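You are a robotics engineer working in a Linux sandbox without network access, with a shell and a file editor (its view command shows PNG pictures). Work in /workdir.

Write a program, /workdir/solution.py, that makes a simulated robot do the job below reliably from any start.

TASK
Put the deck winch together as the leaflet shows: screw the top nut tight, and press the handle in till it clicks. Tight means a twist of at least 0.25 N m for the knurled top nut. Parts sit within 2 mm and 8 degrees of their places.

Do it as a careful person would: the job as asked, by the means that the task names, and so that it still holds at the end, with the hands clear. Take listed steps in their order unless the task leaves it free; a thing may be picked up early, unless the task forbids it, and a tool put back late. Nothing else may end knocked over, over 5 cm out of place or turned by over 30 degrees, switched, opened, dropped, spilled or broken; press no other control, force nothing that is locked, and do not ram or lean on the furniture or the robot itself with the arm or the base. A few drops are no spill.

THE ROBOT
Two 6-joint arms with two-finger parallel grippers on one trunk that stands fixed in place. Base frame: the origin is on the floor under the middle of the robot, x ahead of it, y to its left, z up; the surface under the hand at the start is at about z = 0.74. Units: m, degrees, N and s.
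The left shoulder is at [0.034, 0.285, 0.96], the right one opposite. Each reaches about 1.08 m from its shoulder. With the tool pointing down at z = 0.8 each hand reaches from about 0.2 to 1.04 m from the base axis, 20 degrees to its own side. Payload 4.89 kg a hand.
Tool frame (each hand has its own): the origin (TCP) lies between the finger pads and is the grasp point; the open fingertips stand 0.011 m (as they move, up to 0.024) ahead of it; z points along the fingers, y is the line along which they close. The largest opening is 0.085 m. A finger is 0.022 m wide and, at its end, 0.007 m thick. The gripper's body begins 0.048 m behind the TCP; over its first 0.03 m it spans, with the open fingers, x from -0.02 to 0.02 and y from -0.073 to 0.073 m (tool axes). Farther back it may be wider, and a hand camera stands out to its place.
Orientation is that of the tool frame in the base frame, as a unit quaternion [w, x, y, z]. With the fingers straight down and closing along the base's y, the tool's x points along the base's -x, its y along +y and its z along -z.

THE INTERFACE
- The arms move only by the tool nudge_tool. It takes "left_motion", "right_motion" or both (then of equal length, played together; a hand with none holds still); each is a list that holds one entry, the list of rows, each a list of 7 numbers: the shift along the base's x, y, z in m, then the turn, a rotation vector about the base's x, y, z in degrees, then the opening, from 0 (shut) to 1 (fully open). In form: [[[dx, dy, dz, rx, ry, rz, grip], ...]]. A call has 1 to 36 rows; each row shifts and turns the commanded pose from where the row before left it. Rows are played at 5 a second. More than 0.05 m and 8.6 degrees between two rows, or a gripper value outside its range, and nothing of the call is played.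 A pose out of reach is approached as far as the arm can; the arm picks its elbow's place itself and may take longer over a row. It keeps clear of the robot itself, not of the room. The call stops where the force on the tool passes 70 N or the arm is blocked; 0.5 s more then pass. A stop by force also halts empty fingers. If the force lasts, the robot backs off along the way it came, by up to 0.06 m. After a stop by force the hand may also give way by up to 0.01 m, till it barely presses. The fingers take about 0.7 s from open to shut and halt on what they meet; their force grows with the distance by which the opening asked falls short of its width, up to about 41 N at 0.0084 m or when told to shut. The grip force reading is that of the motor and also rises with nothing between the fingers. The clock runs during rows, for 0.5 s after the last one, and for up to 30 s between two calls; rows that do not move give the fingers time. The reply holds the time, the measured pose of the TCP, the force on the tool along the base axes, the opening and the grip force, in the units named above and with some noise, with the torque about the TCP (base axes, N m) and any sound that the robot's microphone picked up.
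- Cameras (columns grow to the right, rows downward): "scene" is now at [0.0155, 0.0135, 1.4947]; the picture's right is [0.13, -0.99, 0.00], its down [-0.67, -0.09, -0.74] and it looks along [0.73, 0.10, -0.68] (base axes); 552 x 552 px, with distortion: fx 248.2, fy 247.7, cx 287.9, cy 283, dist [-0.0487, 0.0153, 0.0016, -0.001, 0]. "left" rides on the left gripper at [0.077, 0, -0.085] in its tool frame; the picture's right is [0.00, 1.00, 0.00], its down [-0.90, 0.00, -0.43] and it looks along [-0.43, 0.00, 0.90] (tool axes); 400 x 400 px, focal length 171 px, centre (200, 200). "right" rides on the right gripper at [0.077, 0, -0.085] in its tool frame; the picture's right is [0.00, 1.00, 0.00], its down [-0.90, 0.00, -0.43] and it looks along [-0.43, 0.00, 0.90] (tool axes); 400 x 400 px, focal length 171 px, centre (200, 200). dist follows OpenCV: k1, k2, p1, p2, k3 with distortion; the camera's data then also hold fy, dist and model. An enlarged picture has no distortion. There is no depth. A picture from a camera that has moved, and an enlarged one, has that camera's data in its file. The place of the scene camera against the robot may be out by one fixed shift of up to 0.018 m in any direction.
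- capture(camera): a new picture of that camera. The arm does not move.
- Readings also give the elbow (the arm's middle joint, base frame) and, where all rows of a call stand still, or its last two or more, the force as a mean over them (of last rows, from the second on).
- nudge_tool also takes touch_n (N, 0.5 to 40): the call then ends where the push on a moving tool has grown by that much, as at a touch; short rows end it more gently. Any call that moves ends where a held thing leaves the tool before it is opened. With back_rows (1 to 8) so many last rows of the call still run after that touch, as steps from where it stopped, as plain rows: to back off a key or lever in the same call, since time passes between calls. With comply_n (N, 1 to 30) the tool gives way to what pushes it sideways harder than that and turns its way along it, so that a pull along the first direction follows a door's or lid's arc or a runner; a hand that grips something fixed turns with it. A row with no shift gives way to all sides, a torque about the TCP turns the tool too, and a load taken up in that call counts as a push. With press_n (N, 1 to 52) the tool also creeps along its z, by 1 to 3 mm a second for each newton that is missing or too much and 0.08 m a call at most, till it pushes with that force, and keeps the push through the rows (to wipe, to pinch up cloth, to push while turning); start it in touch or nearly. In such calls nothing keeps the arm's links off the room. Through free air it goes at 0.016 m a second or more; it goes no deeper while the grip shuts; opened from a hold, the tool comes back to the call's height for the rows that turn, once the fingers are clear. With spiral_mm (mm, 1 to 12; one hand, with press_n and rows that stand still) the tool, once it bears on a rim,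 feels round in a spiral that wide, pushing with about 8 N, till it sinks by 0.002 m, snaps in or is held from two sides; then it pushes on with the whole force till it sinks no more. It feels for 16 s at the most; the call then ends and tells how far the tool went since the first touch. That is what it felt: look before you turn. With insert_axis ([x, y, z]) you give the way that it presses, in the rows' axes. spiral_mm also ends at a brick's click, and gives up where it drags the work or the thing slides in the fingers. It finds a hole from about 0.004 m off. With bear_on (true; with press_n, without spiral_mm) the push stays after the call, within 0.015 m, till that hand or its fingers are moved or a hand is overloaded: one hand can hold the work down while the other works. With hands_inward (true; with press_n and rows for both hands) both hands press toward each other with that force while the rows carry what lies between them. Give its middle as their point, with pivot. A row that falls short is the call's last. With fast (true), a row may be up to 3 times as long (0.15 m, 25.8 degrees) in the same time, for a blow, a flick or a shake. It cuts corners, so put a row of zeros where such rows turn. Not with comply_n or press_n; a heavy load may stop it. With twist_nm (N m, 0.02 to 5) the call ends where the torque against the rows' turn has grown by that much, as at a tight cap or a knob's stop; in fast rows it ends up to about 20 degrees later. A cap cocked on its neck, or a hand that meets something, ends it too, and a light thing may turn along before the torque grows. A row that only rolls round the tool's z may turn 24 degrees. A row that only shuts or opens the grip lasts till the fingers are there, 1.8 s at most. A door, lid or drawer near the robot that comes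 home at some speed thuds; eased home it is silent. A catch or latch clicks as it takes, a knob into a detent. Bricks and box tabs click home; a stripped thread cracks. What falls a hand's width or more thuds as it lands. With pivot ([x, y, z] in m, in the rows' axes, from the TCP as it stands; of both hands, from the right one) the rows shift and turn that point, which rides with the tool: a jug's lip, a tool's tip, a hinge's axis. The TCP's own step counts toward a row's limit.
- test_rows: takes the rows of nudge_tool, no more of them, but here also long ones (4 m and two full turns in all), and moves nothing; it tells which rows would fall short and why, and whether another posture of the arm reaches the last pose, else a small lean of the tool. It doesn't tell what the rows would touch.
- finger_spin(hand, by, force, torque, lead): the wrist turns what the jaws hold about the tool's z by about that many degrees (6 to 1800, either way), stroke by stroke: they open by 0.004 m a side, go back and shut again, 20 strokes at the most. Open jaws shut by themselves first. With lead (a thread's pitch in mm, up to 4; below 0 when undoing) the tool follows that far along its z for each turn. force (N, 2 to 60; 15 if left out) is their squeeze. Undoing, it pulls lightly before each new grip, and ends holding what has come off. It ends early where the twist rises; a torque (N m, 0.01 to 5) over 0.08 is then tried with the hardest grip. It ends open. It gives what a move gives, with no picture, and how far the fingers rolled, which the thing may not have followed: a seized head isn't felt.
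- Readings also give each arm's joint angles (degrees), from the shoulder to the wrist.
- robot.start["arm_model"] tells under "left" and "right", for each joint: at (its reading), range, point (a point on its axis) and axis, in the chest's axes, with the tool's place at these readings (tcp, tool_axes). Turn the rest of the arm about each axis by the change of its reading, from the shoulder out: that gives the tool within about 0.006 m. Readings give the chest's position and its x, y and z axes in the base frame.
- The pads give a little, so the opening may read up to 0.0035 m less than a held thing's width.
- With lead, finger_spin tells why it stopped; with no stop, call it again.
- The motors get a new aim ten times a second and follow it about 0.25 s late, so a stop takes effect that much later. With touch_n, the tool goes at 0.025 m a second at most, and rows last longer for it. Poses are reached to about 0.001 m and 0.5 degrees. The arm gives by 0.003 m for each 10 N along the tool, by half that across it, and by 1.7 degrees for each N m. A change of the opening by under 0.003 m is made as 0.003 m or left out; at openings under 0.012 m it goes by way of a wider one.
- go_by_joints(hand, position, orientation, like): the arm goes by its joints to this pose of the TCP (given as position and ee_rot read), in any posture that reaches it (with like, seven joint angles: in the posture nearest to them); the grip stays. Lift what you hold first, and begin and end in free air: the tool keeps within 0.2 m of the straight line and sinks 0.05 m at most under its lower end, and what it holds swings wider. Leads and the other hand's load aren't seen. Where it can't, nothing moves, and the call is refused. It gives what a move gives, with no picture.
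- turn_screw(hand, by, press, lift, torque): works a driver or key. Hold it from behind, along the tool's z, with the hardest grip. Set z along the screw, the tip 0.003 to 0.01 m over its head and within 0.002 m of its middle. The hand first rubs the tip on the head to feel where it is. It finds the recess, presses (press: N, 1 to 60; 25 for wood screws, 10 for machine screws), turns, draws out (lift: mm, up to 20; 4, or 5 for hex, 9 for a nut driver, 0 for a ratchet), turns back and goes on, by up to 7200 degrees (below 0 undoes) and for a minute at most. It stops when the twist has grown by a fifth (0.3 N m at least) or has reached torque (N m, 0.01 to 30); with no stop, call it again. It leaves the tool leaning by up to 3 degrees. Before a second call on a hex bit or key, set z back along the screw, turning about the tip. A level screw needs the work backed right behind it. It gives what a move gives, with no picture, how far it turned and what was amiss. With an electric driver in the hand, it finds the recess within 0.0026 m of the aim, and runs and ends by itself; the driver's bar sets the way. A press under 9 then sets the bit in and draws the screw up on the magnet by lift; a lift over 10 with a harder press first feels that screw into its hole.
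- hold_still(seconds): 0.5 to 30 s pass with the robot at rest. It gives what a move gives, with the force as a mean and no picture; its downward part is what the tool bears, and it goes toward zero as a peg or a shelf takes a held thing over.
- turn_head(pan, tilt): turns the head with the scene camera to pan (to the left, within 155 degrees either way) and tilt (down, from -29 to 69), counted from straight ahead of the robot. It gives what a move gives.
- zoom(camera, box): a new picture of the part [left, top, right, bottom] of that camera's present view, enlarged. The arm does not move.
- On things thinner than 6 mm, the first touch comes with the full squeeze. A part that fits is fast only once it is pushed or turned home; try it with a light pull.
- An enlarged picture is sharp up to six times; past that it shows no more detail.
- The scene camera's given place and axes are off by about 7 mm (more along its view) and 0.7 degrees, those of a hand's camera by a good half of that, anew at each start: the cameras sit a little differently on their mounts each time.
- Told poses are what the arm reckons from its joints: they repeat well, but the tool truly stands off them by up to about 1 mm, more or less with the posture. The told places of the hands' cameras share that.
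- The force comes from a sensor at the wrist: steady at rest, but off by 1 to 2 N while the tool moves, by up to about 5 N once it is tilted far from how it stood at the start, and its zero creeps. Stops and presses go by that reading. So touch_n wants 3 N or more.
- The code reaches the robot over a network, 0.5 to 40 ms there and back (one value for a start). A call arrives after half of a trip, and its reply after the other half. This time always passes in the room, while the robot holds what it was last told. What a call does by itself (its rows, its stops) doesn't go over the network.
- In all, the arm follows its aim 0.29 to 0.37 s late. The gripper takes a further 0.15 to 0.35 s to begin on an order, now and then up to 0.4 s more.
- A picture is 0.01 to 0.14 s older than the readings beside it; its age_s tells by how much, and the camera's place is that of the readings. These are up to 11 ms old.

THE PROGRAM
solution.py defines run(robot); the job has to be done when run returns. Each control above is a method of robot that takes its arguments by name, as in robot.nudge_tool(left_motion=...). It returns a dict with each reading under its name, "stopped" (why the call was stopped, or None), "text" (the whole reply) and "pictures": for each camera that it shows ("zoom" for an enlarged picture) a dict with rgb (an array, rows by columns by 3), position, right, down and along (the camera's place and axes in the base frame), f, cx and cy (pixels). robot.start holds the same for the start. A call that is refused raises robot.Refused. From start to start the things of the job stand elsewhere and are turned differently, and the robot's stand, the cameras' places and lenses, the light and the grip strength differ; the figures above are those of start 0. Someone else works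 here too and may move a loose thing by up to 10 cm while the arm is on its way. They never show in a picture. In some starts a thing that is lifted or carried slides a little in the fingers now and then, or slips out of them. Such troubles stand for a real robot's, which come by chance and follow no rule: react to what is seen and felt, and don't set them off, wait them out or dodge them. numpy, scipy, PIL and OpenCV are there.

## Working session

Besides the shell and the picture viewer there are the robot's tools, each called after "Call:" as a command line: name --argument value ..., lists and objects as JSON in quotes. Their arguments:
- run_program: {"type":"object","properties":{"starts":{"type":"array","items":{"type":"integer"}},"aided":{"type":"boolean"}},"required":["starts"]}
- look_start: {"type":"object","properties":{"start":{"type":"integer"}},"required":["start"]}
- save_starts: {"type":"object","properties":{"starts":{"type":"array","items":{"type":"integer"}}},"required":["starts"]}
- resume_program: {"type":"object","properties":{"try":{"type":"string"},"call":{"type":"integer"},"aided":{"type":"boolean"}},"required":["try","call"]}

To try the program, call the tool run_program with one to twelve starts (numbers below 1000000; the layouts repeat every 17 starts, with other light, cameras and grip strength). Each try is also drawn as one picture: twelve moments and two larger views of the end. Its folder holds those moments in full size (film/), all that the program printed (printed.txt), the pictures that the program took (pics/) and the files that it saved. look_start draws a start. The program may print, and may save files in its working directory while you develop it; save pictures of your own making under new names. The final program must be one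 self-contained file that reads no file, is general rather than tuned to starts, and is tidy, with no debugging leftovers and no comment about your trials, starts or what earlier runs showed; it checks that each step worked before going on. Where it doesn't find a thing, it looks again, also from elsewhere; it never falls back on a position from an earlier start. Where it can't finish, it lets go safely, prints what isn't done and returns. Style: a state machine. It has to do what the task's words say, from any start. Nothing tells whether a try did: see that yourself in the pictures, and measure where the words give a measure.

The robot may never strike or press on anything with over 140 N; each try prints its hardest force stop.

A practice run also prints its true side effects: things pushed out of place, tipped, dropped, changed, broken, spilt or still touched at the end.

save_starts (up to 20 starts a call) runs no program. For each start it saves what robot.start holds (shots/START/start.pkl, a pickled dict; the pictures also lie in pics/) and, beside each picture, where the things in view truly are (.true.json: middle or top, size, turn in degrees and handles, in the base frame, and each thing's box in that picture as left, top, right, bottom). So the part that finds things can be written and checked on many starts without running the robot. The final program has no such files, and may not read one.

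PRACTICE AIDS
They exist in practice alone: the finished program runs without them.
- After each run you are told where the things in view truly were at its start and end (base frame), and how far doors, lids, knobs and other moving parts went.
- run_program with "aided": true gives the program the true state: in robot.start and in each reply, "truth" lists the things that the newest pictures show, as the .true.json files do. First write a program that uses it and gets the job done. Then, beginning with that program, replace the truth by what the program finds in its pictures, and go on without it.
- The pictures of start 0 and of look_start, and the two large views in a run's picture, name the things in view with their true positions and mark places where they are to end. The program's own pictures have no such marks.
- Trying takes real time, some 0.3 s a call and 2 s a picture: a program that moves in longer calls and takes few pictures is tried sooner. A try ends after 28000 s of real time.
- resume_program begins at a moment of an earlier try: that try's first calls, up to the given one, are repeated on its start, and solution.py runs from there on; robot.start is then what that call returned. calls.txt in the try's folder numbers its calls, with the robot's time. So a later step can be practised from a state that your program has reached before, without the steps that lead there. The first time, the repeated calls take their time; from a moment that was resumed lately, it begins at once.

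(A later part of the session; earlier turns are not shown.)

```bash
cd /workdir && cat src/b_shapes.py
```

```text
# ---------------------------------------------------------------- models of the things

def lathe(profile, at=(0, 0), sides=48):
    """Rings of a turned solid; the (radius, height) profile runs outward, up and inward."""
    angles = np.linspace(0, 2 * np.pi, sides, endpoint=False)
    return np.array([np.c_[at[0] + radius * np.cos(angles), at[1] + radius * np.sin(angles),
                           np.full(sides, height)] for radius, height in profile])


def tube(inner, outer, top, foot=0, at=(0, 0)):
    return lathe([(inner, foot), (outer, foot), (outer, top), (inner, top), (inner, foot)], at)


def prism(outline, foot, top, hole=None):
    """Rings of an anticlockwise outline drawn upward, with or without a hole through it."""
    outline = np.array(outline, float)
    core = np.broadcast_to(outline.mean(0), outline.shape) if hole is None else hole
    rings = [(core, foot), (outline, foot), (outline, top), (core, top), (core, foot)]
    return np.array([np.c_[ring, np.full(len(ring), height)] for ring, height in rings])


def block(x0, x1, y0, y1, foot, top):
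    return prism([(x0, y0), (x1, y0), (x1, y1), (x0, y1)], foot, top)


def slab(outline, x0, x1):
    """A (y, z) outline drawn out along x."""
    return prism(outline, x0, x1)[..., [2, 0, 1]]


def mirrored(lower_half):
    """An outline made whole by its mirror image in the x axis."""
    return np.array(lower_half + [(x, -y) for x, y in reversed(lower_half)], float)


def toothed(count, root, tip, bore, top):
    """Rings of a spur gear."""
    angles = np.radians((np.arange(count)[:, None] * 360 / count + [-8.6, -3.6, 3.6, 8.6]).ravel())
    spokes = np.c_[np.cos(angles), np.sin(angles)]
    return prism(spokes * np.tile([root, tip, tip, root], count)[:, None], 0, top, spokes * bore)


class Shape:
    """A solid made of coloured stacks of rings, sampled every so many mm over its faces and along its edges.

    It looks the same again after a turn by its period.
    It is spotted by its first piece, which shows in the cue's colour.
    """

    def __init__(self, name, spacing, period, *pieces, cue=None):
        self.name, self.spacing, self.period, self.cue = name, spacing * MM, period, cue or pieces[0][0]
        faces, edges, colours = [], [], []
        for colour, rings in pieces:
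            ahead = np.roll(rings, -1, 1)
            quads = np.stack([rings[:-1], ahead[:-1], ahead[1:], rings[1:]], 2) * MM
            normals = unit(np.cross(quads[:, :, 2] - quads[:, :, 0], quads[:, :, 3] - quads[:, :, 1]))
            faces.append(self._face_samples(quads, normals))
            edges.append(self._edge_samples(quads, normals))
            colours += [colour] * len(faces[-1])
        self.points, self.normals = np.concatenate(faces).transpose(1, 0, 2)
        self.edge_points, self.edge_steps, *self.edge_sides = np.concatenate(edges).transpose(1, 0, 2)
        self.sharp = (self.edge_sides[0] * self.edge_sides[1]).sum(1) < 0.8
        self.colours = np.array(colours)
        self.low, self.high = self.edge_points.min(0), self.edge_points.max(0)
        self.middle, self.size = (self.low + self.high) / 2, length(self.high - self.low)

    def _fractions(self, span):
        count = max(1, int(np.ceil(span / self.spacing)))
        return (np.arange(count) + 0.5) / count

    def _face_samples(self, quads, normals):
        samples = []
        for (a, b, c, d), normal in zip(quads.reshape(-1, 4, 3), normals.reshape(-1, 3)):
            if length(normal) > 0.5:
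                across = self._fractions(1.5 * max(length(b - a), length(c - d)))[:, None, None]
                along = self._fractions(1.5 * max(length(d - a), length(c - b)))[None, :, None]
                near, far = a + across * (b - a), d + across * (c - d)
                points = (near + along * (far - near)).reshape(-1, 3)
                samples.append(np.stack([points, np.broadcast_to(normal, points.shape)], 1))
        samples = np.concatenate(samples)
        cells = np.c_[np.floor(samples[:, 0] / self.spacing), np.round(samples[:, 1])]
        return samples[np.sort(np.unique(cells, axis=0, return_index=True)[1])]

    def _edge_samples(self, quads, normals):
        samples = []
        for corner, adjoining in (1, np.roll(normals, 1, 0)), (3, np.roll(normals, 1, 1)):
            for quad, one, other in zip(quads.reshape(-1, 4, 3), normals.reshape(-1, 3), adjoining.reshape(-1, 3)):
                span = quad[corner] - quad[0]
                if length(span) > 1e-6 and length(np.cross(one, other)) > 0.02:
                    fractions = self._fractions(length(span))
                    samples += [(quad[0] + part * span, span / len(fractions), one, other) for part in fractions]
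        return np.array(samples)


ROUND = 0
PAWL_TAPER = 16.5
CRANK = 155
SCREWS = np.array([(x, y, 15) for x in (-62, 62) for y in (-62, 62)]) * MM

BOSS = tube(5.7, 10.5, 34, foot=24, at=(0, 32))
POCKET_OUTSIDE = mirrored([(-8, -3.3), (-3.3, -8), (2.4, -8), (16.5, -3.8)])
POCKET_INSIDE = mirrored([(-5, -2.1), (-2.1, -5), (2, -5), (13.5, -1.6)])
POCKET = carry(turn(-90 * Z), prism(POCKET_OUTSIDE, 24, 32, POCKET_INSIDE)) + 33 * X
BOSSES_AND_POCKETS = [('brass', piece * [side, side, 1]) for piece in (BOSS, POCKET) for side in (1, -1)]

SEATS = Shape('seats', 1, 180, *BOSSES_AND_POCKETS)
BASE = Shape('base', 2, 180,
             ('brass', lathe([(57, 14), (57, 22), (55, 24), (16.5, 24), (16.5, 50), (12, 50), (12, 111), (9.7, 112),
                              (9.7, 132.5), (9, 133.5), (6.8, 133.5), (6.8, 116), (0, 116), (0, 14), (57, 14)])),
             *BOSSES_AND_POCKETS, ('brown', block(-75, 75, -75, 75, 0, 14)),
             *[('steel', lathe([(0, 14), (5.4, 14), (0, 15.5), (0, 14)], screw[:2] / MM, 16)) for screw in SCREWS])
BOARD = Shape('parts board', 3, 360,
              ('wood', block(-95, 95, -85, 85, 0, 12)),
              ('wood', lathe([(0, 12), (16, 12), (16, 21), (11.5, 21), (11.5, 26), (0, 26), (0, 12)], (-52, 48))),
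              ('wood', lathe([(0, 12), (20, 12), (20, 21), (9, 21), (9, 26), (0, 26), (0, 12)], (40, 45))))
REST = Shape('handle rest', 3, 360,
             ('wood', block(-100, -50, -25, 25, 0, 23)), ('wood', block(-50, 60, -25, 25, 0, 6)),
             ('wood', block(60, 100, -25, 25, 0, 28)))
LEAFLET = Shape('leaflet', 8, 360,
                ('paper', block(-210, 210, -96, 96, 0, 2)),
                ('paper', slab([(-96, 2), (-92, 2), (58, 263), (54, 265)], -210, 210)),
                *[('paper', slab([(81, 2), (85, 2), (24, 200), (20, 200)], x - 2, x + 2)) for x in (-126, 126)])
SHEET = shift([0, -0.094, 0.002]) @ turn(-29.7 * X), (-0.213, -0.004, 0), (0.213, 0.004, 0.306)

AXLE = Shape('gear axle', 1, ROUND,
             ('steel', lathe([(0, 0), (3.9, 0), (5, 1.1), (5, 26.9), (3.9, 28), (0, 28), (0, 0)])))
GEAR = Shape('gear', 1, 30, ('gold', toothed(12, 11.7, 14.4, 5.3, 14)))
PAWL = Shape('pawl', 1, 360, ('steel', prism(mirrored([(-4.5, -1.9), (-1.9, -4.5), (1.9, -4.5), (13, -1.2)]), 0, 20)))
WASHER = Shape('thrust washer', 1.5, ROUND, ('white', tube(12.5, 21.2, 5)))
BEARING = Shape('roller bearing', 1.5, ROUND,
                ('dark', lathe([(12.5, 3), (12.5, 0), (18, 0), (18, 3)])),
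                ('dark', lathe([(18, 19), (18, 22), (12.5, 22), (12.5, 19)])),
                ('steel', lathe([(18, 3), (18, 19)])), ('steel', lathe([(12.5, 19), (12.5, 3)])), cue='black')
SPACER = Shape('bearing spacer', 1.5, ROUND, ('red', tube(12.5, 17, 12)))
DRUM = Shape('drum', 2.5, ROUND,
             ('steel', lathe([(49, 0), (53, 0), (53, 27), (48, 35), (28, 49), (26, 53), (26, 70), (30, 78), (30, 87),
                              (29, 88), (18.5, 88), (18.5, 30), (49, 29), (49, 0)])))
RING = Shape('top ring', 1.5, ROUND, ('black', tube(10.4, 29, 8)))
NUT = Shape('top nut', 1.5, ROUND, ('gold', tube(10.2, 19.5, 12)))
HANDLE = Shape('handle', 2, 360,
               ('red', lathe([(0, 36), (11.3, 36), (13.3, 70), (13, 98.5), (9, 103), (0, 103), (0, 36)], (CRANK, 0))),
               ('steel', lathe([(0, 0), (5, 0), (6.1, 1.2), (6.1, 17.5), (15, 17.5), (15, 36), (11, 39),
                                (0, 39), (0, 0)])),
               ('steel', prism(mirrored([(10, -11), (CRANK - 8, -8.5)]), 23, 35)),
               ('steel', tube(0, 12, 36, 22, (CRANK, 0))))


@dataclass(eq=False)
class Body:
    """A thing at a place, and how well the pictures bear that out."""
    shape: Shape
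    frame: np.ndarray
    score: float = 0.0

    @cached_property
    def points(self):
        return carry(self.frame, self.shape.points)

    @property
    def middle(self):
        return carry(self.frame, self.shape.middle)

    @property
    def axis(self):
        return self.frame[:3, 2]

    @property
    def skyward(self):
        """For each point, how squarely its face looks up: from -1 to 1."""
        return self.shape.normals @ self.frame[2, :3]

    @property
    def bottom(self):
        return self.points[:, 2].min()

    def moved(self, motion):
        return Body(self.shape, motion @ self.frame, self.score)

    def turned_over(self):
        return Body(self.shape, self.frame @ turn_about(self.shape.middle, 180 * X), self.score)


def apart(one, other):
    """By how many metres and degrees two poses of a part differ, leaving aside turns that do not show."""
    swivel = abs(wrap(heading(one.frame[:3, 0] @ other.frame[:3, :3]))) if one.shape.period == 360 else 0
    return length(one.middle - other.middle), max(angle(one.axis, other.axis), swivel)


def close_to(one, other, metres, degrees):
    return all(np.less(apart(one, other), (metres, degrees)))


def same_part(one, other):
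    """Whether two bodies are too near each other to be two parts."""
    return one.shape is other.shape and length(one.middle - other.middle) < one.shape.size / 6
```

```bash
cd /workdir && cat src/c_wfind.py
```

```text
# ---------------------------------------------------------------- recognising things

# How a part may lie, as (roll, pitch): as it is set out, fallen over on the level, or leaning on something.
SMALL_ROUND_PARTS = AXLE, GEAR, WASHER, BEARING, SPACER, RING, NUT
UPRIGHT = [(0, 0)]
TUMBLED = {**dict.fromkeys(SMALL_ROUND_PARTS, [(30, 0), (90, 0)]),
           PAWL: [(90, PAWL_TAPER)],
           DRUM: [(111, 0), (20, 0)],
           HANDLE: [(0, 0), (90, 0), (-90, 0), (45, 0), (-45, 0), (0, 15), (40, 15), (-40, 15)]}
PROPPED = {**dict.fromkeys(SMALL_ROUND_PARTS, [(15, 0), (50, 0), (70, 0)]),
           PAWL: [*itertools.product(range(0, 180, 30), (-45, -15, 15, 45)), (90, -75), (90, -90)]}

GREYS = ('dark', 'black', 'steel', 'white', 'paper')
POSSIBLE, LIKELY, SURE = 0.36, 0.45, 0.7
WORK_AREA = np.array([(0.27, -0.72), (1.17, 0.72)])
MAT = np.array([(-0.405, -0.595), (0.35, 0.595)])


def attitudes(shape, tips):
    """Turns that tip a shape by given angles about its x and its y, and then head it every way."""
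    for roll, pitch in tips:
        for yaw in range(0, 360 if roll or pitch else max(shape.period, 1), 10 if shape.size > 0.15 else 15):
            yield turn(yaw * Z) @ turn(pitch * Y) @ turn(roll * X)


def levels(place, radius, bodies):
    """The heights of the low, level surfaces near a place."""
    near = [body for body in bodies if length(body.middle - place) < body.shape.size + radius]
    tops = [body.points[body.skyward > 0.99] for body in near]
    heights = np.concatenate([top[length(top[:, :2] - place[:2]) < radius, 2] for top in tops] + [[TABLE]])
    return heights[heights < TABLE + 0.06]


def inside_mat(places, base):
    """How far places lie inside the mat to which the winch base is bolted."""
    offsets = places[..., :2] - base.frame[:2, 3]
    return np.minimum(offsets - MAT[0], MAT[1] - offsets).min(-1)


def silhouettes(view, bodies, colours):
    """A mask of the pixels at which some bodies may show some colours."""
    mask = np.zeros(view.rgb.shape[:2], np.uint8)
    for body in bodies:
        compact, coloured = body.shape.size < 0.1 or body.shape is DRUM, np.isin(body.shape.colours, colours)
        pixels = view.project(body.points[coloured])[0]
        if len(pixels := np.int32(pixels[view.holds(pixels, 0)])):
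            dots = np.zeros_like(mask)
            dots[pixels[:, 1], pixels[:, 0]] = 1
            if compact:
                cv2.fillConvexPoly(dots, cv2.convexHull(pixels), 1)
            girth = 2 * int(min(body.shape.spacing * view.pixels_per_metre(body.middle), 20)) + 5
            mask |= cv2.dilate(dots, np.ones((girth, girth), np.uint8))
    return mask


def stray_edges(view, bodies, scale):
    """How nearly each pixel lies on an edge that none of some bodies has, at a scale in pixels per metre."""
    girth = 1 + 2 * int(scale * MM)
    edges = cv2.dilate(ramp(view.gradients[..., 0], view.faint, 3 * view.faint), np.ones((girth, girth), np.uint8))
    for body in bodies:
        ends = body.shape.edge_points[:, None] + body.shape.edge_steps[:, None] * [[-0.5], [0.5]]
        pixels = view.project(carry(body.frame, ends))[0]
        width = 4 + int(scale * (4 * MM + 0.7 * body.shape.spacing))
        cv2.polylines(edges, np.int32(pixels[view.holds(pixels, -90).all(1)]), False, 0, width)
    return edges


def unexplained(view, colour, known, scale):
    """How far each pixel shows a colour that no known body accounts for. Grey on grey tells only by its edges."""
    if colour not in GREYS:
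        return view.colour(colour) * (1 - silhouettes(view, known, colour))
    plain = [body for body in known if body.shape in (LEAFLET, RING, WASHER)]
    patterned = [body for body in known if body not in plain]
    edges = stray_edges(view, plain + [body for body in known if body.shape is BOARD], scale)
    signs = np.where(silhouettes(view, plain, GREYS), edges, 1)
    return view.colour(colour) * signs * (1 - silhouettes(view, patterned, GREYS))


def spots(view, shapes, known):
    """The middles of the patches of some shapes' colour on the mat that no known body accounts for."""
    radius = min(min(shape.size / 7, 0.01 if shape is HANDLE else 0.05) for shape in shapes)
    places = view.at_height((np.indices((80, 80)).T.reshape(-1, 2) + 0.5) * view.width / 80, TABLE + radius)
    free = view.visible(places) & ((places[:, :2] > WORK_AREA[0]) & (places[:, :2] < WORK_AREA[1])).all(1)
    for body in known:
        if body.shape is BASE:
            free &= inside_mat(places, body) > radius
        if body.shape is LEAFLET:
            free &= ~view.behind(places, body.frame @ SHEET[0], *SHEET[1:])
    scale = view.pixels_per_metre(np.median(places, 0))
    signs = unexplained(view, shapes[0].cue, known, scale)
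    blur = max(1.5, 0.7 * radius * scale)
    density = cv2.GaussianBlur(signs * cv2.resize(np.float32(free).reshape(80, 80), signs.shape), (0, 0), min(blur, 40))
    for _ in range(6):
        _, peak, _, pixel = cv2.minMaxLoc(density)
        if peak < 0.17:
            return
        yield np.array(pixel, float)
        cv2.circle(density, pixel, int(3.5 * blur), 0, -1)


def covers(bodies, view, pixel):
    return any(length(view.project(body.points)[0] - pixel).min() < 6 for body in bodies)


def refine(body, views, ways, others):
    """Fits a body to shrunk pictures first, and then to finer ones."""
    for pixels in 80, 260:
        body = fit(body, [view.shrunk(body, pixels) for view in views], ways, others, (3, 3, 2, 2))
    return body


def recognise(shape, tips, pixel, view, others):
    """The best fit of a shape, tipped in one of the given ways, to what lies at a pixel."""
    guesses = []
    level = levels(view.at_height(pixel, TABLE + 0.02), 0.008, others).max()
    for attitude in attitudes(shape, tips):
        points = carry(attitude, shape.points)
        spotted = points[(shape.colours == shape.colours[0]) & (shape.normals @ attitude[2, :3] > 0.3)].mean(0)
        foot = TABLE if shape.size > 0.15 else level
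        place = view.at_height(pixel, foot + spotted[2] - points[:, 2].min())
        guesses.append(Body(shape, shift(place - spotted) @ attitude))
    small = view.shrunk(guesses[0], 60)
    slid = [slide(guess, small, (0.2 if tips is UPRIGHT else 0.25) * shape.size, others) for guess in guesses]
    ways = ANY_WAY if tips is not UPRIGHT or shape is HANDLE else freedom((20, 20, view.height_doubt), (0, 0, 30))
    best = best_of(refine(guess, [view], ways, others) for guess in best_of(slid, 4))
    return best if tips is UPRIGHT or shape is HANDLE else Body(shape, best.frame, 0.87 * best.score)


@cache
def clash(one, other):
    """Whether two bodies claim the same room."""
    if length(one.middle - other.middle) > (one.shape.size + other.shape.size) / 2:
        return False
    small, large = sorted((one, other), key=lambda body: body.shape.size)
    return np.median(KDTree(large.points).query(small.points[::7])[0]) < 0.004 + 0.08 * small.shape.size


def distinct(bodies, wanted):
    """The likeliest of the bodies, no more than are wanted and none that clashes with a better one."""
    kept = []
    for body in sorted(bodies, key=lambda body: -body.score):
        if (body.score > LIKELY and not any(clash(body, other) for other in kept)
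                and sum(other.shape is body.shape for other in kept) < wanted.count(body.shape)):
            kept.append(body)
    return kept


def take_stock(wanted, views, known):
    """Finds as many of the wanted shapes, which share a colour, as the views show."""
    shapes, found = list(dict.fromkeys(wanted)), []
    trials = [(shape, UPRIGHT) for shape in shapes]
    trials += [(shape, tips[shape]) for tips in (TUMBLED, PROPPED) for shape in shapes if shape in tips]
    seeds = [(view, pixel) for view in views for pixel in spots(view, shapes, known)]
    for (shape, tips), (view, pixel) in itertools.product(trials, seeds):
        sure = [body for body in found if body.score > SURE and (tips is not UPRIGHT or body.shape is shape)]
        if sum(body.shape is shape for body in sure) < wanted.count(shape) and not covers(sure, view, pixel):
            found = distinct(found + [recognise(shape, tips, pixel, view, known)], wanted)
    return found
```

```bash
cd /workdir && cat src/a_geometry.py src/c_vision.py
```

```text
"""Puts the deck winch together, part by part, in the order of its leaflet.

Every thing on the bench has a small 3-D model. The models are fitted to the pictures to
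find the things, and the same models keep the arms clear of them. A state machine at the
end of the file fetches each part, seats it and looks whether it sits.
Units: m, degrees and N; the outlines of the models are written in mm.
"""
import contextlib
import heapq
import itertools
from dataclasses import dataclass
from functools import cache, cached_property, lru_cache

import cv2
import numpy as np
from scipy.optimize import least_squares
from scipy.spatial import KDTree
from scipy.spatial.transform import Rotation

MM = 0.001
X, Y, Z = np.eye(3)
TABLE = 0.74


# ---------------------------------------------------------------- poses

def pose(rotation=np.eye(3), position=(0, 0, 0)):
    matrix = np.eye(4)
    matrix[:3, :3], matrix[:3, 3] = rotation, position
    return matrix


def shift(vector):
    return pose(position=vector)


def turn(vector):
    """The pose that turns by a rotation vector in degrees."""
    return pose(cv2.Rodrigues(np.radians(np.asarray(vector, float)))[0])


def turn_about(point, vector):
    return shift(point) @ turn(vector) @ shift(-np.asarray(point))


def turn_between(first, second):
    """The rotation vector (degrees, base axes) that takes one pose's axes to another's."""
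    return Rotation.from_matrix(second[:3, :3] @ first[:3, :3].T).as_rotvec(degrees=True)


def righting(direction, point):
    """The least turn about a point that makes a direction point up."""
    return turn_about(point, unit(np.cross(direction, Z)) * angle(direction, Z))


def inverse(frame):
    return pose(frame[:3, :3].T, -frame[:3, 3] @ frame[:3, :3])


def carry(frame, points):
    """Points given in a frame, told in the frame's parent."""
    return np.asarray(points) @ frame[:3, :3].T + frame[:3, 3]


def within(frame, points):
    """Points given in a frame's parent, told in the frame."""
    return (np.asarray(points) - frame[:3, 3]) @ frame[:3, :3]


def length(vectors):
    return np.linalg.norm(vectors, axis=-1)


def unit(vectors):
    return vectors / np.maximum(length(vectors), 1e-12)[..., None]


def angle(first, second):
    return np.degrees(np.arccos(np.clip(unit(first) @ unit(second), -1, 1)))


def heading(vector):
    return np.degrees(np.arctan2(vector[1], vector[0]))


def wrap(degrees, period=360):
    return (degrees + period / 2) % period - period / 2


def ramp(values, zero, one):
    return np.clip((values - zero) / (one - zero), 0, 1)


# ---------------------------------------------------------------- pictures

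# Colours as soft ranges of (lightness, warmth, greenness), each counted from the bench top's.
ANY, NEUTRAL = (-9, -8, 8, 9), (-0.11, -0.06, 0.03, 0.08)
COLOURS = {'dark': ((-9, -8, -0.3, 0), (-0.2, -0.1, 0.45, 0.6), NEUTRAL),
           'black': ((-9, -8, -0.45, -0.2), (0, 0.1, 0.33, 0.45), NEUTRAL),
           'steel': ((-0.65, -0.4, 8, 9), (0.06, 0.13, 0.32, 0.45), NEUTRAL),
           'white': ((-0.15, 0.1, 8, 9), (0.13, 0.2, 0.42, 0.5), NEUTRAL),
           'paper': ((-0.9, -0.55, 8, 9), (0.13, 0.2, 0.42, 0.5), NEUTRAL),
           'wood': (ANY, (0.4, 0.48, 0.7, 0.8), (-0.06, -0.02, 0.05, 0.09)),
           'brown': (ANY, (0.5, 0.68, 1.05, 1.2), (-0.12, -0.07, 0.02, 0.05)),
           'brass': (ANY, (0.7, 0.85, 8, 9), (0, 0.03, 0.11, 0.15)),
           'gold': (ANY, (0.45, 0.7, 8, 9), (0.06, 0.11, 8, 9)),
           'red': (ANY, (0.45, 0.7, 8, 9), (-9, -8, -0.17, -0.1))}
CHANNELS = np.float32([[1 / 3, 1 / 3, 1 / 3], [1, 0, -1], [-0.5, 1, -0.5]])


def sample(image, pixels):
    pixels = np.asarray(pixels, np.float32)
    return cv2.remap(image, pixels[..., 0], pixels[..., 1], cv2.INTER_LINEAR)


def spread_out(weights, count):
    """Indices of about so many items, evenly spaced by weight."""
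    total = np.cumsum(weights)
    return np.searchsorted(total, (np.arange(count) + 0.5) / count * total[-1]) if len(total) else np.zeros(0, int)


class View:
    """A picture, the pose of the camera that took it, and the boxes that screen parts of it."""

    def __init__(self, rgb, focal, centre, frame, screens=()):
        self.rgb, self.focal, self.centre, self.frame = rgb, focal, np.array(centre, float), frame
        self.screens = screens
        self.width = len(rgb)
        self.bench_tint, self.colour_weight, self.height_doubt = np.zeros(3, np.float32), 0.8, 0
        self._colours, self._depths = {}, {}

    @property
    def eye(self):
        return self.frame[:3, 3]

    def project(self, points):
        """The pixels and the depths of some points."""
        local = within(self.frame, points)
        depth = np.maximum(local[..., 2], MM)
        return self.focal * local[..., :2] / depth[..., None] + self.centre, depth

    def ray(self, pixels):
        slopes = (np.asarray(pixels) - self.centre) / self.focal
        return np.concatenate([slopes, np.ones_like(slopes[..., :1])], -1) @ self.frame[:3, :3].T

    def at_height(self, pixels, height):
        ray = self.ray(pixels)
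        return self.eye + ray * (height - self.eye[2]) / ray[..., 2:]

    def pixels_per_metre(self, point):
        return self.focal / self.project(point)[1]

    def holds(self, pixels, border=2):
        return ((pixels > border) & (pixels < self.width - 1 - border)).all(-1)

    def shrunk(self, body, pixels):
        """The picture made so small that a body spans about so many pixels."""
        width = 20 * round(self.width * pixels / (body.shape.size * self.pixels_per_metre(body.middle)) / 20)
        return resized(self, width) if 30 < width < 0.8 * self.width else self

    @cached_property
    def tint(self):
        """Each pixel's lightness, warmth and greenness."""
        return cv2.GaussianBlur(np.log(self.rgb.astype(np.float32) + 20) @ CHANNELS.T, (0, 0), 0.9)

    def balance(self, known=None):
        """Takes the bench top's tint, which is the commonest bluish one, as the zero of all colours."""
        tints = self.tint[::4, ::4].reshape(-1, 3)
        if known is None:
            warmth = np.sort(tints[:, 1])[:len(tints) // 2]
            window = len(warmth) // 3
            commonest = warmth[np.argmin(warmth[window:] - warmth[:-window]) + window // 2]
            known = np.median(tints[abs(tints[:, 1] - commonest) < 0.03], 0)
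        self.bench_tint = known
        return known

    def colour(self, name):
        """How well each pixel agrees with a named colour, from 0 to 1."""
        if name not in self._colours:
            relative = (self.tint - self.bench_tint).transpose(2, 0, 1)
            self._colours[name] = np.prod([np.minimum(ramp(channel, a, b), ramp(channel, d, c))
                                           for channel, (a, b, c, d) in zip(relative, COLOURS[name])], 0)
        return self._colours[name]

    @cached_property
    def gradients(self):
        """Each pixel's edge energy, and the same resolved along twice the edge's angle."""
        weighted = self.tint * np.float32([1, 1.6, 1.6])
        right, down = (cv2.Sobel(weighted, -1, *order, scale=1 / 8) for order in ((1, 0), (0, 1)))
        return np.stack([right ** 2 + down ** 2, right ** 2 - down ** 2, 2 * right * down], 2).sum(3)

    @cached_property
    def faint(self):
        """The energy below which an edge counts for little."""
        return 0.018 ** 2 + 6 * float(np.percentile(self.gradients[::3, ::3, 0], 30))

    @cached_property
    def grain(self):
        """The run of the edges, much the same for strong edges as for middling ones."""
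        return self.gradients[..., 1:] / (self.gradients[..., :1] + self.faint)

    @cached_property
    def soft_grain(self):
        return cv2.GaussianBlur(self.grain, (0, 0), 1.2)

    def depth_map(self, body):
        """Coarse depths of a body's near side: the map, its corner and the size of a cell."""
        pixels, depth = self.project(body.points)
        cell = max(1.0, 1.5 * body.shape.spacing * self.focal / max(depth.min(), 0.05))
        pixels = np.clip(pixels, -2 * cell, self.width + 2 * cell)
        corner = pixels.min(0) - 2 * cell
        cells = ((pixels - corner) / cell).astype(int)
        depths = np.full(cells.max(0) + 3, 9, np.float32)
        np.minimum.at(depths.reshape(-1), cells[:, 0] * depths.shape[1] + cells[:, 1], depth.astype(np.float32))
        return cv2.dilate(depths, cv2.getStructuringElement(cv2.MORPH_CROSS, (3, 3))), corner, cell

    def behind(self, points, frame, low, high):
        """Which points are hidden by a box, given by its low and its high corner in a frame."""
        eye = within(frame, self.eye)
        bounds = (np.array([low, high])[:, None] - eye) / (within(frame, points) - eye + 1e-9)
        return bounds.min(0).max(1) < np.minimum(bounds.max(0).min(1), 1)

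    def visible(self, points, own=None, others=()):
        """Which points are in the picture and hidden by neither a body nor the hand."""
        pixels, depth = self.project(points)
        seen = self.holds(pixels)
        for body in others:
            if body not in self._depths:
                in_view = self.holds(self.project(body.points[::9])[0]).any()
                self._depths[body] = self.depth_map(body) if in_view else None
        maps = [(self._depths[body], body) for body in others if self._depths[body]]
        for (depths, corner, cell), body in maps + ([(self.depth_map(own), own)] if own else []):
            cells = np.clip(((pixels - corner) / cell).astype(int), 0, np.array(depths.shape) - 1)
            seen &= depth < depths[cells[:, 0], cells[:, 1]] + 2 * body.shape.spacing
        for screen in self.screens:
            seen &= ~self.behind(points, *screen)
        return seen


@lru_cache(maxsize=12)
def resized(view, width):
    scale = width / view.width
    small = View(cv2.resize(view.rgb, (width, width), interpolation=cv2.INTER_AREA), view.focal * scale,
                 (view.centre + 0.5) * scale - 0.5, view.frame, view.screens)
    small.bench_tint, small.colour_weight = view.bench_tint, view.colour_weight
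    return small


class Outline:
    """What a body would show in a view: points on its edges and on its faces."""

    def __init__(self, body, view, others=(), count=160):
        shape, eye = body.shape, within(body.frame, view.eye)
        one, other = (((eye - shape.edge_points) * side).sum(1) > 0 for side in shape.edge_sides)
        edges = np.flatnonzero((one != other) | (one & shape.sharp))
        shown = length(np.cross(shape.edge_steps[edges], unit(eye - shape.edge_points[edges])))
        edges = edges[spread_out(shown, count)]
        sights = unit(eye - shape.points)
        facing = (sights * shape.normals).sum(1)
        reflected_rise = 2 * facing * body.skyward - sights @ body.frame[2, :3]
        mirrors_sky = ramp(body.skyward, -0.02, 0.6) * ramp(reflected_rise, -0.7, -0.2)
        true_to_colour = np.where(shape.colours == 'steel', mirrors_sky + 1e-3, 1)
        faces = spread_out(np.maximum(facing, 0) * true_to_colour, count // 2)

        points = carry(body.frame, np.r_[shape.edge_points[edges], shape.points[faces]])
        seen = view.visible(points, body, others)
        edges, faces = edges[seen[:len(edges)]], faces[seen[len(edges):]]
        self.view, self.share = view, seen[-(count // 2):].mean()
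        self.points, face_points = np.split(points[seen], [len(edges)])
        self.pixels, self.face_pixels = view.project(self.points)[0], view.project(face_points)[0]
        self.face_colours = shape.colours[faces]
        along = unit(view.project(self.points + shape.edge_steps[edges] @ body.frame[:3, :3].T)[0] - self.pixels)
        self.normals = along[:, ::-1] * [1, -1]
        self.doubled = np.c_[self.normals[:, 0] ** 2 - self.normals[:, 1] ** 2, 2 * self.normals.prod(1)]

    @property
    def usable(self):
        return len(self.points) >= 8 and len(self.face_pixels) >= 4

    def agreement(self, shifts=np.zeros((1, 2)), soft=False):
        """How well the edges and the colours match the picture, for each shift in pixels."""
        if not self.usable:
            return np.zeros((2, len(shifts)))
        grain = sample(self.view.soft_grain if soft else self.view.grain, self.pixels[:, None] + shifts)
        colours = [sample(self.view.colour(name), self.face_pixels[self.face_colours == name][:, None] + shifts)
                   for name in set(self.face_colours)]
        return np.array([(grain * self.doubled[:, None]).sum(2).mean(0), np.concatenate(colours).mean(0)])

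    def score(self, shifts=np.zeros((1, 2)), soft=False):
        edges, colours = self.agreement(shifts, soft)
        return (edges + 0.15) * (1 - self.view.colour_weight * (1 - colours)) * ramp(self.share, 0, 0.4)

    def matches(self, reach):
        """For each edge point, the nearest good edge of the picture within so many pixels, and a weight."""
        steps = np.arange(-np.ceil(reach) - 1, np.ceil(reach) + 2)
        lines = self.pixels[:, None] + steps[:, None] * self.normals[:, None]
        aside = self.normals[:, None, ::-1] * [1.5, -1.5]
        energy = np.mean([sample(self.view.gradients, lines + side * aside) for side in (-1, 0, 1)], 0)
        aligned = (energy[..., 1:] * self.doubled[:, None]).sum(2)
        height = np.sqrt(np.maximum(energy[..., 0] + aligned, 0))
        before, here, after = height[:, :-2], height[:, 1:-1], height[:, 2:]
        quality = np.maximum(aligned / (energy[..., 0] + 2 * self.view.faint), 0)[:, 1:-1]
        quality *= (here >= before) & (here > after)
        best = np.arange(len(lines)), (quality * np.exp(-(steps[1:-1] / reach) ** 2)).argmax(1)
        summits = (after - before) / np.maximum(2 * (2 * here - before - after), 1e-9)
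        offsets = steps[1:-1][best[1]] + summits[best].clip(-1, 1)
        return self.pixels + offsets[:, None] * self.normals, quality[best]


def rate(body, views, others=()):
    """The body with its score over the views that show it."""
    outlines = [Outline(body, view, others) for view in views]
    scores, weights = zip(*[(outline.score()[0], outline.share + 0.15) for outline in outlines])
    return Body(body.shape, body.frame, float(np.average(scores, weights=weights)))


def freedom(shifts, turns, axes=np.eye(4)):
    """The ways in which a fit may move a body: so many mm along and degrees about three axes."""
    return np.kron(np.eye(2), axes[:3, :3]) * np.r_[np.array(shifts) * MM, np.radians(turns)]


ON_THE_LEVEL = freedom((20, 20, 0), (0, 0, 30))
ANY_WAY = freedom((20, 20, 10), (20, 20, 20))


def fit(body, views, ways, others=(), reaches=(5, 4, 3, 2, 2)):
    """Moves a body till its edges lie on those of the pictures."""
    pivot, start, amounts = body.middle, body, np.zeros(6)
    for reach in reaches:
        outlines = [outline for view in views if (outline := Outline(body, view, others, 240)).usable]
        found = [(outline, within(body.frame, outline.points), *outline.matches(reach)) for outline in outlines]
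        for slack in reach, reach / 2, reach / 3:
            stiffness, pull = 8 * np.eye(6), -8 * amounts
            for outline, local, targets, weights in found:
                view, points = outline.view, carry(body.frame, local)
                pixels, depth = view.project(points)
                gaps = ((targets - pixels) * outline.normals).sum(1)
                outward = ((pixels - view.centre) * outline.normals).sum(1)
                slopes = np.c_[view.focal * outline.normals, -outward] / depth[:, None] @ view.frame[:3, :3].T
                rows = np.c_[slopes, np.cross(points - body.middle, slopes)] @ ways
                weighted = rows.T * (weights / (1 + (gaps / slack) ** 2))
                stiffness += weighted @ rows
                pull += weighted @ gaps
            amounts = amounts + np.linalg.solve(stiffness, pull)
            motion = ways @ amounts
            body = start.moved(shift(motion[:3]) @ turn_about(pivot, np.degrees(motion[3:])))
    return rate(body, views, others)


def slide(body, view, reach, others=()):
    """The body at its best place within a level distance, keeping its attitude."""
    span = min(reach * view.pixels_per_metre(body.middle), 90)
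    steps = np.arange(-np.ceil(span / 1.5), np.ceil(span / 1.5) + 1) * 1.5
    shifts = np.stack(np.meshgrid(steps, steps), -1).reshape(-1, 2)
    scores = Outline(body, view, others, 90).score(shifts, soft=True)
    place = view.at_height(view.project(body.middle)[0] + shifts[scores.argmax()], body.middle[2])
    return Body(body.shape, shift(place - body.middle) @ body.frame, float(scores.max()))


def best_of(bodies, count=None):
    ranked = sorted(bodies, key=lambda body: -body.score)
    return ranked[:count] if count else ranked[0]
```

```bash
cd /workdir && cat src/f_bench.py
```

```text
# ---------------------------------------------------------------- knowing the bench

ALIKE_IN_COLOUR = (DRUM,), (HANDLE,), (SPACER,), (NUT, GEAR), (RING, BEARING), (WASHER,), (AXLE, PAWL)
SWEEP_TILES = (-0.27, 0.4), (-0.03, 0.4), (0.16, 0.36), (0.19, 0.12), (-0.03, 0.14), (-0.27, 0.14)


def find_screw(view, guess):
    """The pixel of the middle of a pale screw head near a point of the brown plate, or None."""
    steps = np.arange(-40, 41) * 0.4
    x, y = np.meshgrid(steps, steps)
    pale = -sample(view.tint[..., 1], view.project(guess + np.dstack([x, y, 0 * x]) * MM)[0])
    smooth = cv2.GaussianBlur(pale, (0, 0), 6)[26:-26, 26:-26]
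    middle = steps[26:][list(cv2.minMaxLoc(smooth)[3])]
    for _ in range(3):
        radius = np.hypot(x - middle[0], y - middle[1])
        head, plate = pale[radius < 4], pale[(radius > 6.8) & (radius < 8.5)]
        contrast = max(np.median(head) - np.median(plate), 0.2)
        weights = ramp((pale - np.median(plate)) / contrast, 0.3, 0.7) * (radius < 7.5)
        if weights.sum() < 1:
            return None
        middle = np.array([np.average(x, weights=weights), np.average(y, weights=weights)])
    pixel = view.project(guess + np.r_[middle, 0] * MM)[0]
    return pixel if head.min() - plate.max() > 0.08 and view.holds(pixel, 12) else None


def sight_line(yaw, tilt):
    """A frame whose z looks down, tilted toward a heading."""
    return turn(yaw * Z) @ turn((180 - tilt) * Y)


def vantages(point, distances):
    """Tool poses from which a hand's camera sees a point, each with its line of sight."""
    for distance, yaw, tilt, lean in itertools.product(distances, range(0, 360, 30), (0, 15, 30, 45, 62), (0, -20)):
        hand, sight = sight_line(yaw, tilt + lean), sight_line(yaw, tilt)[:3, 2]
        yield shift(point - distance * sight - carry(hand, MOUNT[:3, 3])) @ hand, sight


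def looking(yaw, tilt):
    """The wish for a certain line of sight."""
    return lambda sight, tool: angle(sight, sight_line(yaw, tilt)[:3, 2]) / 40


def headed(yaw, tilt):
    """The wish for a certain line of sight, with the hand headed the same way."""
    return lambda sight, tool: looking(yaw, tilt)(sight, tool) + angle(tool[:3, 1], sight_line(yaw, tilt)[:3, 1]) / 40


def crossing(view, point):
    """The wish for a line of sight that crosses that of another picture."""
    return lambda sight, tool: abs(angle(sight, point - view.eye) - 45) / 25 + angle(sight, -Z) / 120


def square_to(*directions):
    """The wish for a line of sight at right angles to some directions."""
    return lambda sight, tool: 2 * abs(unit(np.array(directions)) @ sight).sum()


def patch(middle, half):
    """Points over a level square."""
    return middle + half * np.array(list(itertools.product((-1, -0.3, 0.3, 1), (-1, -0.3, 0.3, 1), [0])))


def reversed_leaflet(body):
    return Body(body.shape, body.frame @ turn(180 * Z))


def rightside_up(body):
    """The same body in a frame whose z points up where either end will do, and whose y is level if it is round."""
    if body.axis[2] < 0 and body.shape not in (DRUM, HANDLE):
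        body = body.turned_over()
    spin = heading(body.frame[2, :3]) if body.shape.period == ROUND else 0
    return Body(body.shape, body.frame @ turn(spin * Z), body.score)


def ways_to_rest(body):
    """The directions in a part that may point up when it rests on the level, each with the degrees it may seem off."""
    up = body.frame[2, :3]
    if body.shape is PAWL:
        return [(Z, 4), (turn(np.sign(up[1]) * (90 + PAWL_TAPER) * Z)[:3, 0], 8), (X, 8)]
    return [] if body.shape is HANDLE else [(Z, 4), (up * [1, 1, 0], 8)]


def settle(body, views, others):
    """Fits a part to crossing views; one that stands or lies on a known surface is put exactly on it."""
    sight = unit(body.middle - views[0].eye)
    foot = body.bottom
    trials = [body.moved(shift(sight * (height - foot) / sight[2])) for height in TABLE + np.arange(0, 0.06, 0.003)]
    trials = [rate(trial, [view.shrunk(body, 70) for view in views], others) for trial in trials]
    free = rightside_up(best_of(refine(trial, views, ANY_WAY, others) for trial in [body] + best_of(trials, 2)))
    for up, tolerance in ways_to_rest(free):
        resting = free.frame[:3, :3] @ up
        if angle(resting, Z) < tolerance:
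            level = free.moved(righting(resting, free.middle))
            drop = min(levels(free.middle, body.shape.size / 2, others) - level.bottom, key=abs)
            return fit(level.moved(shift(drop * Z * (abs(drop) < 2 * MM))), views, ON_THE_LEVEL, others)
    return free


class Bench:
    """What is known of the things on the bench, and the looking that keeps it true."""

    def __init__(self, robot):
        self.robot = robot
        self.arms = left, right = Arm(robot, 'left', 1), Arm(robot, 'right', -1)
        left.partner, right.partner = right, left
        self.base = None
        self.furniture, self.loose, self.fitted, self.mirages = [], [], [], []
        self.doubt, self.floor = 0.02, TABLE + 0.12

    def bodies(self, *without):
        known = [self.base] + self.furniture + self.loose + self.fitted
        return [body for body in known if body and body not in without]

    def clutter(self, arm, *without):
        """What an arm has to avoid. The other arm counts as parked unless it holds something."""
        other = arm.partner
        joints, carried = (other.joints, [other.held]) if other.load else (PARKED, [])
        hand = carry(tool_at(joints, other.side), [-0.03 * Z, 0.05 * X - 0.1 * Z])
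        unsure = [reversed_leaflet(body) for body in self.furniture if body.shape is LEAFLET and self.doubt]
        return Clutter(self.bodies(*without) + unsure + carried, np.r_[skeleton(joints, other.side), hand],
                       self.doubt, self.floor)

    def clutter_by_arm(self, *without):
        return {arm: self.clutter(arm, *without) for arm in self.arms}

    def park(self, arm):
        if abs(arm.joints - PARKED).max() > 3:
            arm.travel(tool_at(PARKED, arm.side), self.clutter(arm))

    def go(self, arm, goal):
        if not arm.partner.load:
            self.park(arm.partner)
        arm.travel(goal, self.clutter(arm))

    def look(self, points, span, wish, arms=None, without=(), distances=(0.18, 0.25, 0.33, 0.42)):
        """A picture of some points from the free place that shows them and best meets a wish for a line of sight."""
        middle, probes = (points.min(0) + points.max(0)) / 2, points[::len(points) // 60 + 1] + 2 * MM * Z
        clutter = {arm: self.clutter(arm) for arm in arms or self.arms}
        others, numbers = self.bodies(*without), itertools.count()
        options = sorted((wish(sight, tool) + ramp(joints[2], 22, 7) + length(joints - arm.joints) / 400
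                          + length(tool[:3, 3] - middle), next(numbers), arm, tool, False)
                         for arm in clutter for tool, sight in vantages(middle, distances)
                         if in_limits(joints := solve(tool, arm.side)))
        while options:
            cost, number, arm, tool, judged = heapq.heappop(options)
            if judged and arm.route(tool, clutter[arm]):
                self.go(arm, tool)
                return arm.photograph(middle, span)
            if not judged and arm.gap(solve(tool, arm.side), clutter[arm]) > BERTH + 7 * MM:
                hidden = 1 - arm.camera(tool).visible(probes, others=others).mean()
                heapq.heappush(options, (cost + 2.5 * hidden, number, arm, tool, True))
        raise Trouble('no camera gets a view of the place')

    def look_at(self, body, wish, margin=0.04):
        distances = np.array([0.16, 0.23, 0.31]) + body.shape.size / 2
        return self.look(body.points, body.shape.size + margin, wish, without=[body], distances=distances)

    def overview(self, pan, tilt):
        """Finds the base, the board and the leaflets with the head's camera; tells whether all of them showed."""
        self.robot.turn_head(pan=pan, tilt=tilt)
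        picture = self.robot.capture(camera='scene')['pictures']['scene']
        whole = View(picture['rgb'], picture['f'], (picture['cx'], picture['cy']), picture_frame(picture))
        view = enlarge(self.robot, 'scene', whole, np.array([0.78, 0, TABLE + 0.04]), 1.2)
        view.balance()
        view.colour_weight, view.height_doubt = 0.6, 12
        found = []
        for shapes in [BASE], [BOARD], [LEAFLET, LEAFLET]:
            found += take_stock(shapes, [view], found)
        if found and found[0].shape is BASE:
            self.base, *self.furniture = [body.moved(shift((TABLE - body.frame[2, 3]) * Z)) for body in found]
        return len(found) == 4

    def sight_screws(self, arm, yaw, tilt):
        """Pictures the base, moves the known things to where it shows, and lists the screws seen."""
        plate = patch(carry(self.base.frame, 0.025 * Z), 0.07)
        view = self.look(plate, 0.25 + self.doubt, headed(yaw * arm.side, tilt), [arm], distances=(0.22, 0.28, 0.34))
        seen = refine(slide(self.base, view.shrunk(self.base, 100), 0.01 + 2 * self.doubt), [view], ON_THE_LEVEL, ())
        if seen.score < LIKELY:
            return []
        self.furniture = [body.moved(shift(seen.middle - self.base.middle)) for body in self.furniture]
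        self.base = seen
        return [(arm, view, carry(seen.frame, screw), pixel) for screw in SCREWS
                if (pixel := find_screw(view, carry(seen.frame, screw))) is not None]

    def calibrate(self, sightings):
        """Finds the base exactly, with the errors of the camera mounts and the joints; tells whether that worked."""
        guess = Body(BASE, shift(self.base.frame[:3, 3]) @ turn(wrap(heading(self.base.frame[:3, 0]), 180) * Z))
        screws = [SCREWS[length(carry(guess.frame, SCREWS) - place).argmin()] for _, _, place, _ in sightings]
        spreads = np.array([99, 99, 99, 0.5] + 2 * (3 * [6] + 3 * [0.6] + 5 * [0.08]))

        def misfits(unknowns):
            self.base = Body(BASE, guess.frame @ shift(np.r_[unknowns[:2], 0] * MM) @ turn(unknowns[2] * Z))
            for arm, errors in zip(self.arms, unknowns[4:].reshape(2, -1)):
                arm.stand, arm.mount = shift(unknowns[3] * MM * Z), shift(errors[:3] * MM) @ MOUNT @ turn(errors[3:6])
                arm.joint_errors = np.r_[errors[6:], 0]
            for arm, view in {sighting[:2] for sighting in sightings}:
                view.frame = arm.true(view.told) @ arm.mount
            gaps = [view.project(carry(self.base.frame, screw))[0] - pixel
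                    for screw, (_, view, _, pixel) in zip(screws, sightings)]
            return np.r_[unknowns / spreads, np.ravel(gaps) / 0.25]

        solution = least_squares(misfits, 0 * spreads, loss='soft_l1', f_scale=2)
        fitting = length(misfits(solution.x)[len(spreads):].reshape(-1, 2)) < 4
        self.furniture = [body.moved(shift(self.base.middle - guess.middle)) for body in self.furniture]
        views, yaw = {sighting[1] for sighting in sightings}, heading(self.base.frame[:3, 0])
        frames = [shift(self.base.frame[:3, 3]) @ turn(wrap(yaw + quarter, 180) * Z) for quarter in (0, 90)]
        self.base = Body(BASE, best_of(rate(Body(SEATS, frame), views) for frame in frames).frame)
        witnesses = [sighting[0] for sighting, fits in zip(sightings, fitting) if fits]
        return all(witnesses.count(arm) >= 13 for arm in self.arms)

    def survey(self):
        """Measures the furniture; only a view from the side tells for sure which way a leaflet leans."""
        for index, body in enumerate(self.furniture):
            leaning, side = body.shape is LEAFLET, np.sign(body.middle[1] - self.base.middle[1])
            view = self.look_at(body, looking(50 * side, 45) if leaning else looking(0, 15), margin=0.1)
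            guesses = [body, reversed_leaflet(body)] if leaning else [body]
            self.furniture[index] = best_of(refine(guess, [view], ON_THE_LEVEL, self.bodies(body)) for guess in guesses)
        self.doubt = 0.0

    def sweep(self, yaw, tilt):
        """Pictures of the whole work area."""
        tiles = [(arm, patch(carry(self.base.frame, [x, y * arm.side, 0.02]), 0.06))
                 for arm in self.arms for x, y in SWEEP_TILES]
        return [self.look(tile, 0.36, looking(yaw * arm.side, tilt), [arm], distances=(0.3, 0.36, 0.42))
                for arm, tile in tiles]

    def look_round(self, place, yaws, tilt):
        """Pictures of the bench round a place, one for each heading."""
        area = patch(np.r_[place[:2], TABLE + 0.02], 0.06)
        return [self.look(area, 0.32, looking(yaw, tilt), distances=(0.26, 0.32, 0.38)) for yaw in yaws]

    def rounds(self, place):
        """Ever wider sets of pictures in which to look for something last known at a place."""
        if place is not None:
            yield self.look_round(place, [0], 0)
            yield self.look_round(place, [80, -80], 35)
        yield self.sweep(0, 0)
        yield self.look_round(carry(self.base.frame, 0.08 * X), [80, -80], 35)
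        yield self.sweep(-60, 30)

    def search(self, wanted, place=None):
        """Looks for parts, again and from elsewhere, till as many lie known on the bench as are wanted."""
        for views in self.rounds(place):
            for kind in ALIKE_IN_COLOUR:
                self.identify([shape for shape in wanted if shape in kind], views)
                if HANDLE in kind and not any(body.shape is REST for body in self.furniture):
                    self.furniture += take_stock([REST], views, self.bodies())
            if not self.missing(wanted):
                break
        self.floor = TABLE

    def identify(self, wanted, views):
        """Takes a closer look at the patches in the views that are most like the wanted parts, till all are found."""
        visited = []
        for tipped in [True] if HANDLE in wanted else [False, True]:
            missing = self.missing(wanted)
            leads = [recognise(shape, TUMBLED[shape] if tipped else UPRIGHT, pixel, view, self.bodies())
                     for view in views if missing for pixel in spots(view, missing, self.bodies())
                     for shape in dict.fromkeys(missing)]
            most_looks = len(visited) + len(missing) + 2
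            for lead in sorted(leads, key=lambda lead: -lead.score):
                size, missing = lead.shape.size, self.missing(wanted)
                taken = visited + [body.middle for body in self.loose if body.shape in wanted]
                if (lead.shape in missing and lead.score > (0.3 if tipped else 0.38) and len(visited) < most_looks
                        and all(length((lead.middle - place)[:2]) > min(size / 3, 0.03) for place in taken)):
                    visited.append(lead.middle)
                    self.follow_up(lead, missing)

    def follow_up(self, lead, wanted):
        """Notes the wanted parts that a closer picture shows at a lead; a doubtful one has to pass a second look."""
        closer = self.look_at(lead, looking(0, 0), margin=0.04 + lead.shape.size / 2)
        for body in take_stock(wanted, [closer], self.bodies()):
            whole = closer.holds(closer.project(body.points)[0]).mean() > 0.85
            if whole and not any(other.shape is body.shape and clash(body, other) for other in self.mirages):
                self.loose.insert(0, body)
                if body.score < SURE:
                    self.study(body)

    def missing(self, wanted):
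        return [shape for shape in dict.fromkeys(wanted) for _ in range(wanted.count(shape) - len(self.lying(shape)))]

    def lying(self, shape):
        return [body for body in self.loose if body.shape is shape]

    def trace(self, seat):
        """Looks whether a part has fallen into its seat or has caught on the way there, and notes it if so."""
        stations = [seat.body.moved(shift(height * Z)) for height in np.arange(0, seat.entry + 3 * MM, 3 * MM)]
        points, others = np.concatenate([station.points for station in stations]), self.bodies()
        views = [self.look(points, seat.entry + seat.body.shape.size + 0.03, looking(yaw, 40)) for yaw in (45, -45)]
        trials = [rate(station, [view.shrunk(station, 50) for view in views], others) for station in stations]
        seen = best_of(refine(trial, views, ANY_WAY, others) for trial in stations[:1] + best_of(trials, 5))
        if seen.score > LIKELY:
            self.loose.insert(0, seen)

    def study(self, part):
        """Measures a part from close by. Gives it at its true place, or None if it is not there."""
        others = self.bodies(part)
        views = [self.look_at(part, looking(0, 0))]
        seen = refine(slide(part, views[0].shrunk(part, 80), 0.012, others), views, ON_THE_LEVEL, others)
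        if seen.score < SURE:
            seen = best_of([seen] + take_stock([part.shape], views, others))
        if seen.score > POSSIBLE:
            views.append(self.look_at(part, crossing(views[0], seen.middle)))
            seen = settle(seen, views, others)
        if POSSIBLE < seen.score < SURE:
            rivals = take_stock([part.shape], views[1:], others)
            seen = best_of([seen] + [settle(rival, views[::-1], others) for rival in rivals])
        sunk = seen.bottom < TABLE - 5 * MM
        if seen.score < LIKELY or sunk or any(same_part(seen, body) for body in self.fitted):
            self.dismiss(part)
            return None
        if part.shape is NUT and seen.axis @ part.axis < 0:
            seen = seen.turned_over()  # its faces look alike, so what was known of them stands
        self.loose = [seen] + [body for body in self.loose if body is not part and not same_part(seen, body)]
        return seen

    def dismiss(self, part):
        """Forgets a part that is not where it seemed to be, and will not be misled there again."""
        self.loose.remove(part)
        self.mirages.append(part)

    def forget_around(self, place):
        """Forgets the loose parts near a place, so that they are looked for afresh."""
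        self.loose = [body for body in self.loose if length(body.middle - place) > 0.07]

    def load_unmoved(self, arm):
        """Whether, as far as the hand's own camera can tell, the held part sits as it was taken."""
        held, tool, others = arm.held, arm.tool, self.bodies()
        view = arm.photograph(held.middle, held.shape.size + 0.025, colour_weight=0.2)
        if Outline(held, view, others).share < 0.4:
            return True
        sight = unit(held.middle - view.eye)
        axes = pose(np.array([np.cross(tool[:3, 1], sight), tool[:3, 1], sight]).T)
        small, ways = view.shrunk(held, 70), freedom((10, 2, 0), (2, 5, 2), axes)
        slips = [rate(held.moved(shift(offset * MM * axes[:3, 0])), [small], others) for offset in range(-8, 9)]
        seen = best_of(refine(guess, [view], ways, others) for guess in (held, best_of(slips)))
        return seen.score > LIKELY and close_to(seen, held, 1.2 * MM, 4)

    def gauge_load(self, arm):
        """Measures with both hands' cameras how the held part sits in the fingers."""
        held, tool, others, size = arm.held, arm.tool, self.bodies(), arm.load.shape.size
        views = [arm.photograph(held.middle, size + 0.04, colour_weight=0.2)]
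        sight, distances = held.middle - views[0].eye, np.array([0.2, 0.27, 0.34]) + size / 2
        wish = crossing(views[0], held.middle) if held.shape is HANDLE else square_to(tool[:3, 1], sight)
        views.append(self.look(held.points, size + 0.04, wish, [arm.partner], distances=distances))
        small, pads = [view.shrunk(held, 40) for view in views], carry(tool, 0.015 * Z)
        motions = [shift(tool[:3, :3] @ [x, 0, z] * MM) @ turn_about(pads, tilt * tool[:3, 1])
                   for x, z, tilt in itertools.product(range(-8, 9, 2), range(-4, 11, 2), range(-30, 31, 10))]
        slips = [rate(held.moved(motion), small, others) for motion in motions]
        held = best_of(refine(guess, views, ANY_WAY, others) for guess in [held] + best_of(slips, 4))
        if held.shape is HANDLE:
            hub = held.points[length(held.points - held.frame[:3, 3]) < 0.035]
            for yaw in -90, 10:
                with contextlib.suppress(Trouble):
                    views.append(self.look(hub, 0.11, looking(yaw * arm.partner.side, 62), [arm.partner]))
            held = fit(refine(held, views, ANY_WAY, others), views, ANY_WAY, others)
        self.park(arm.partner)
        return held.moved(inverse(tool))
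```

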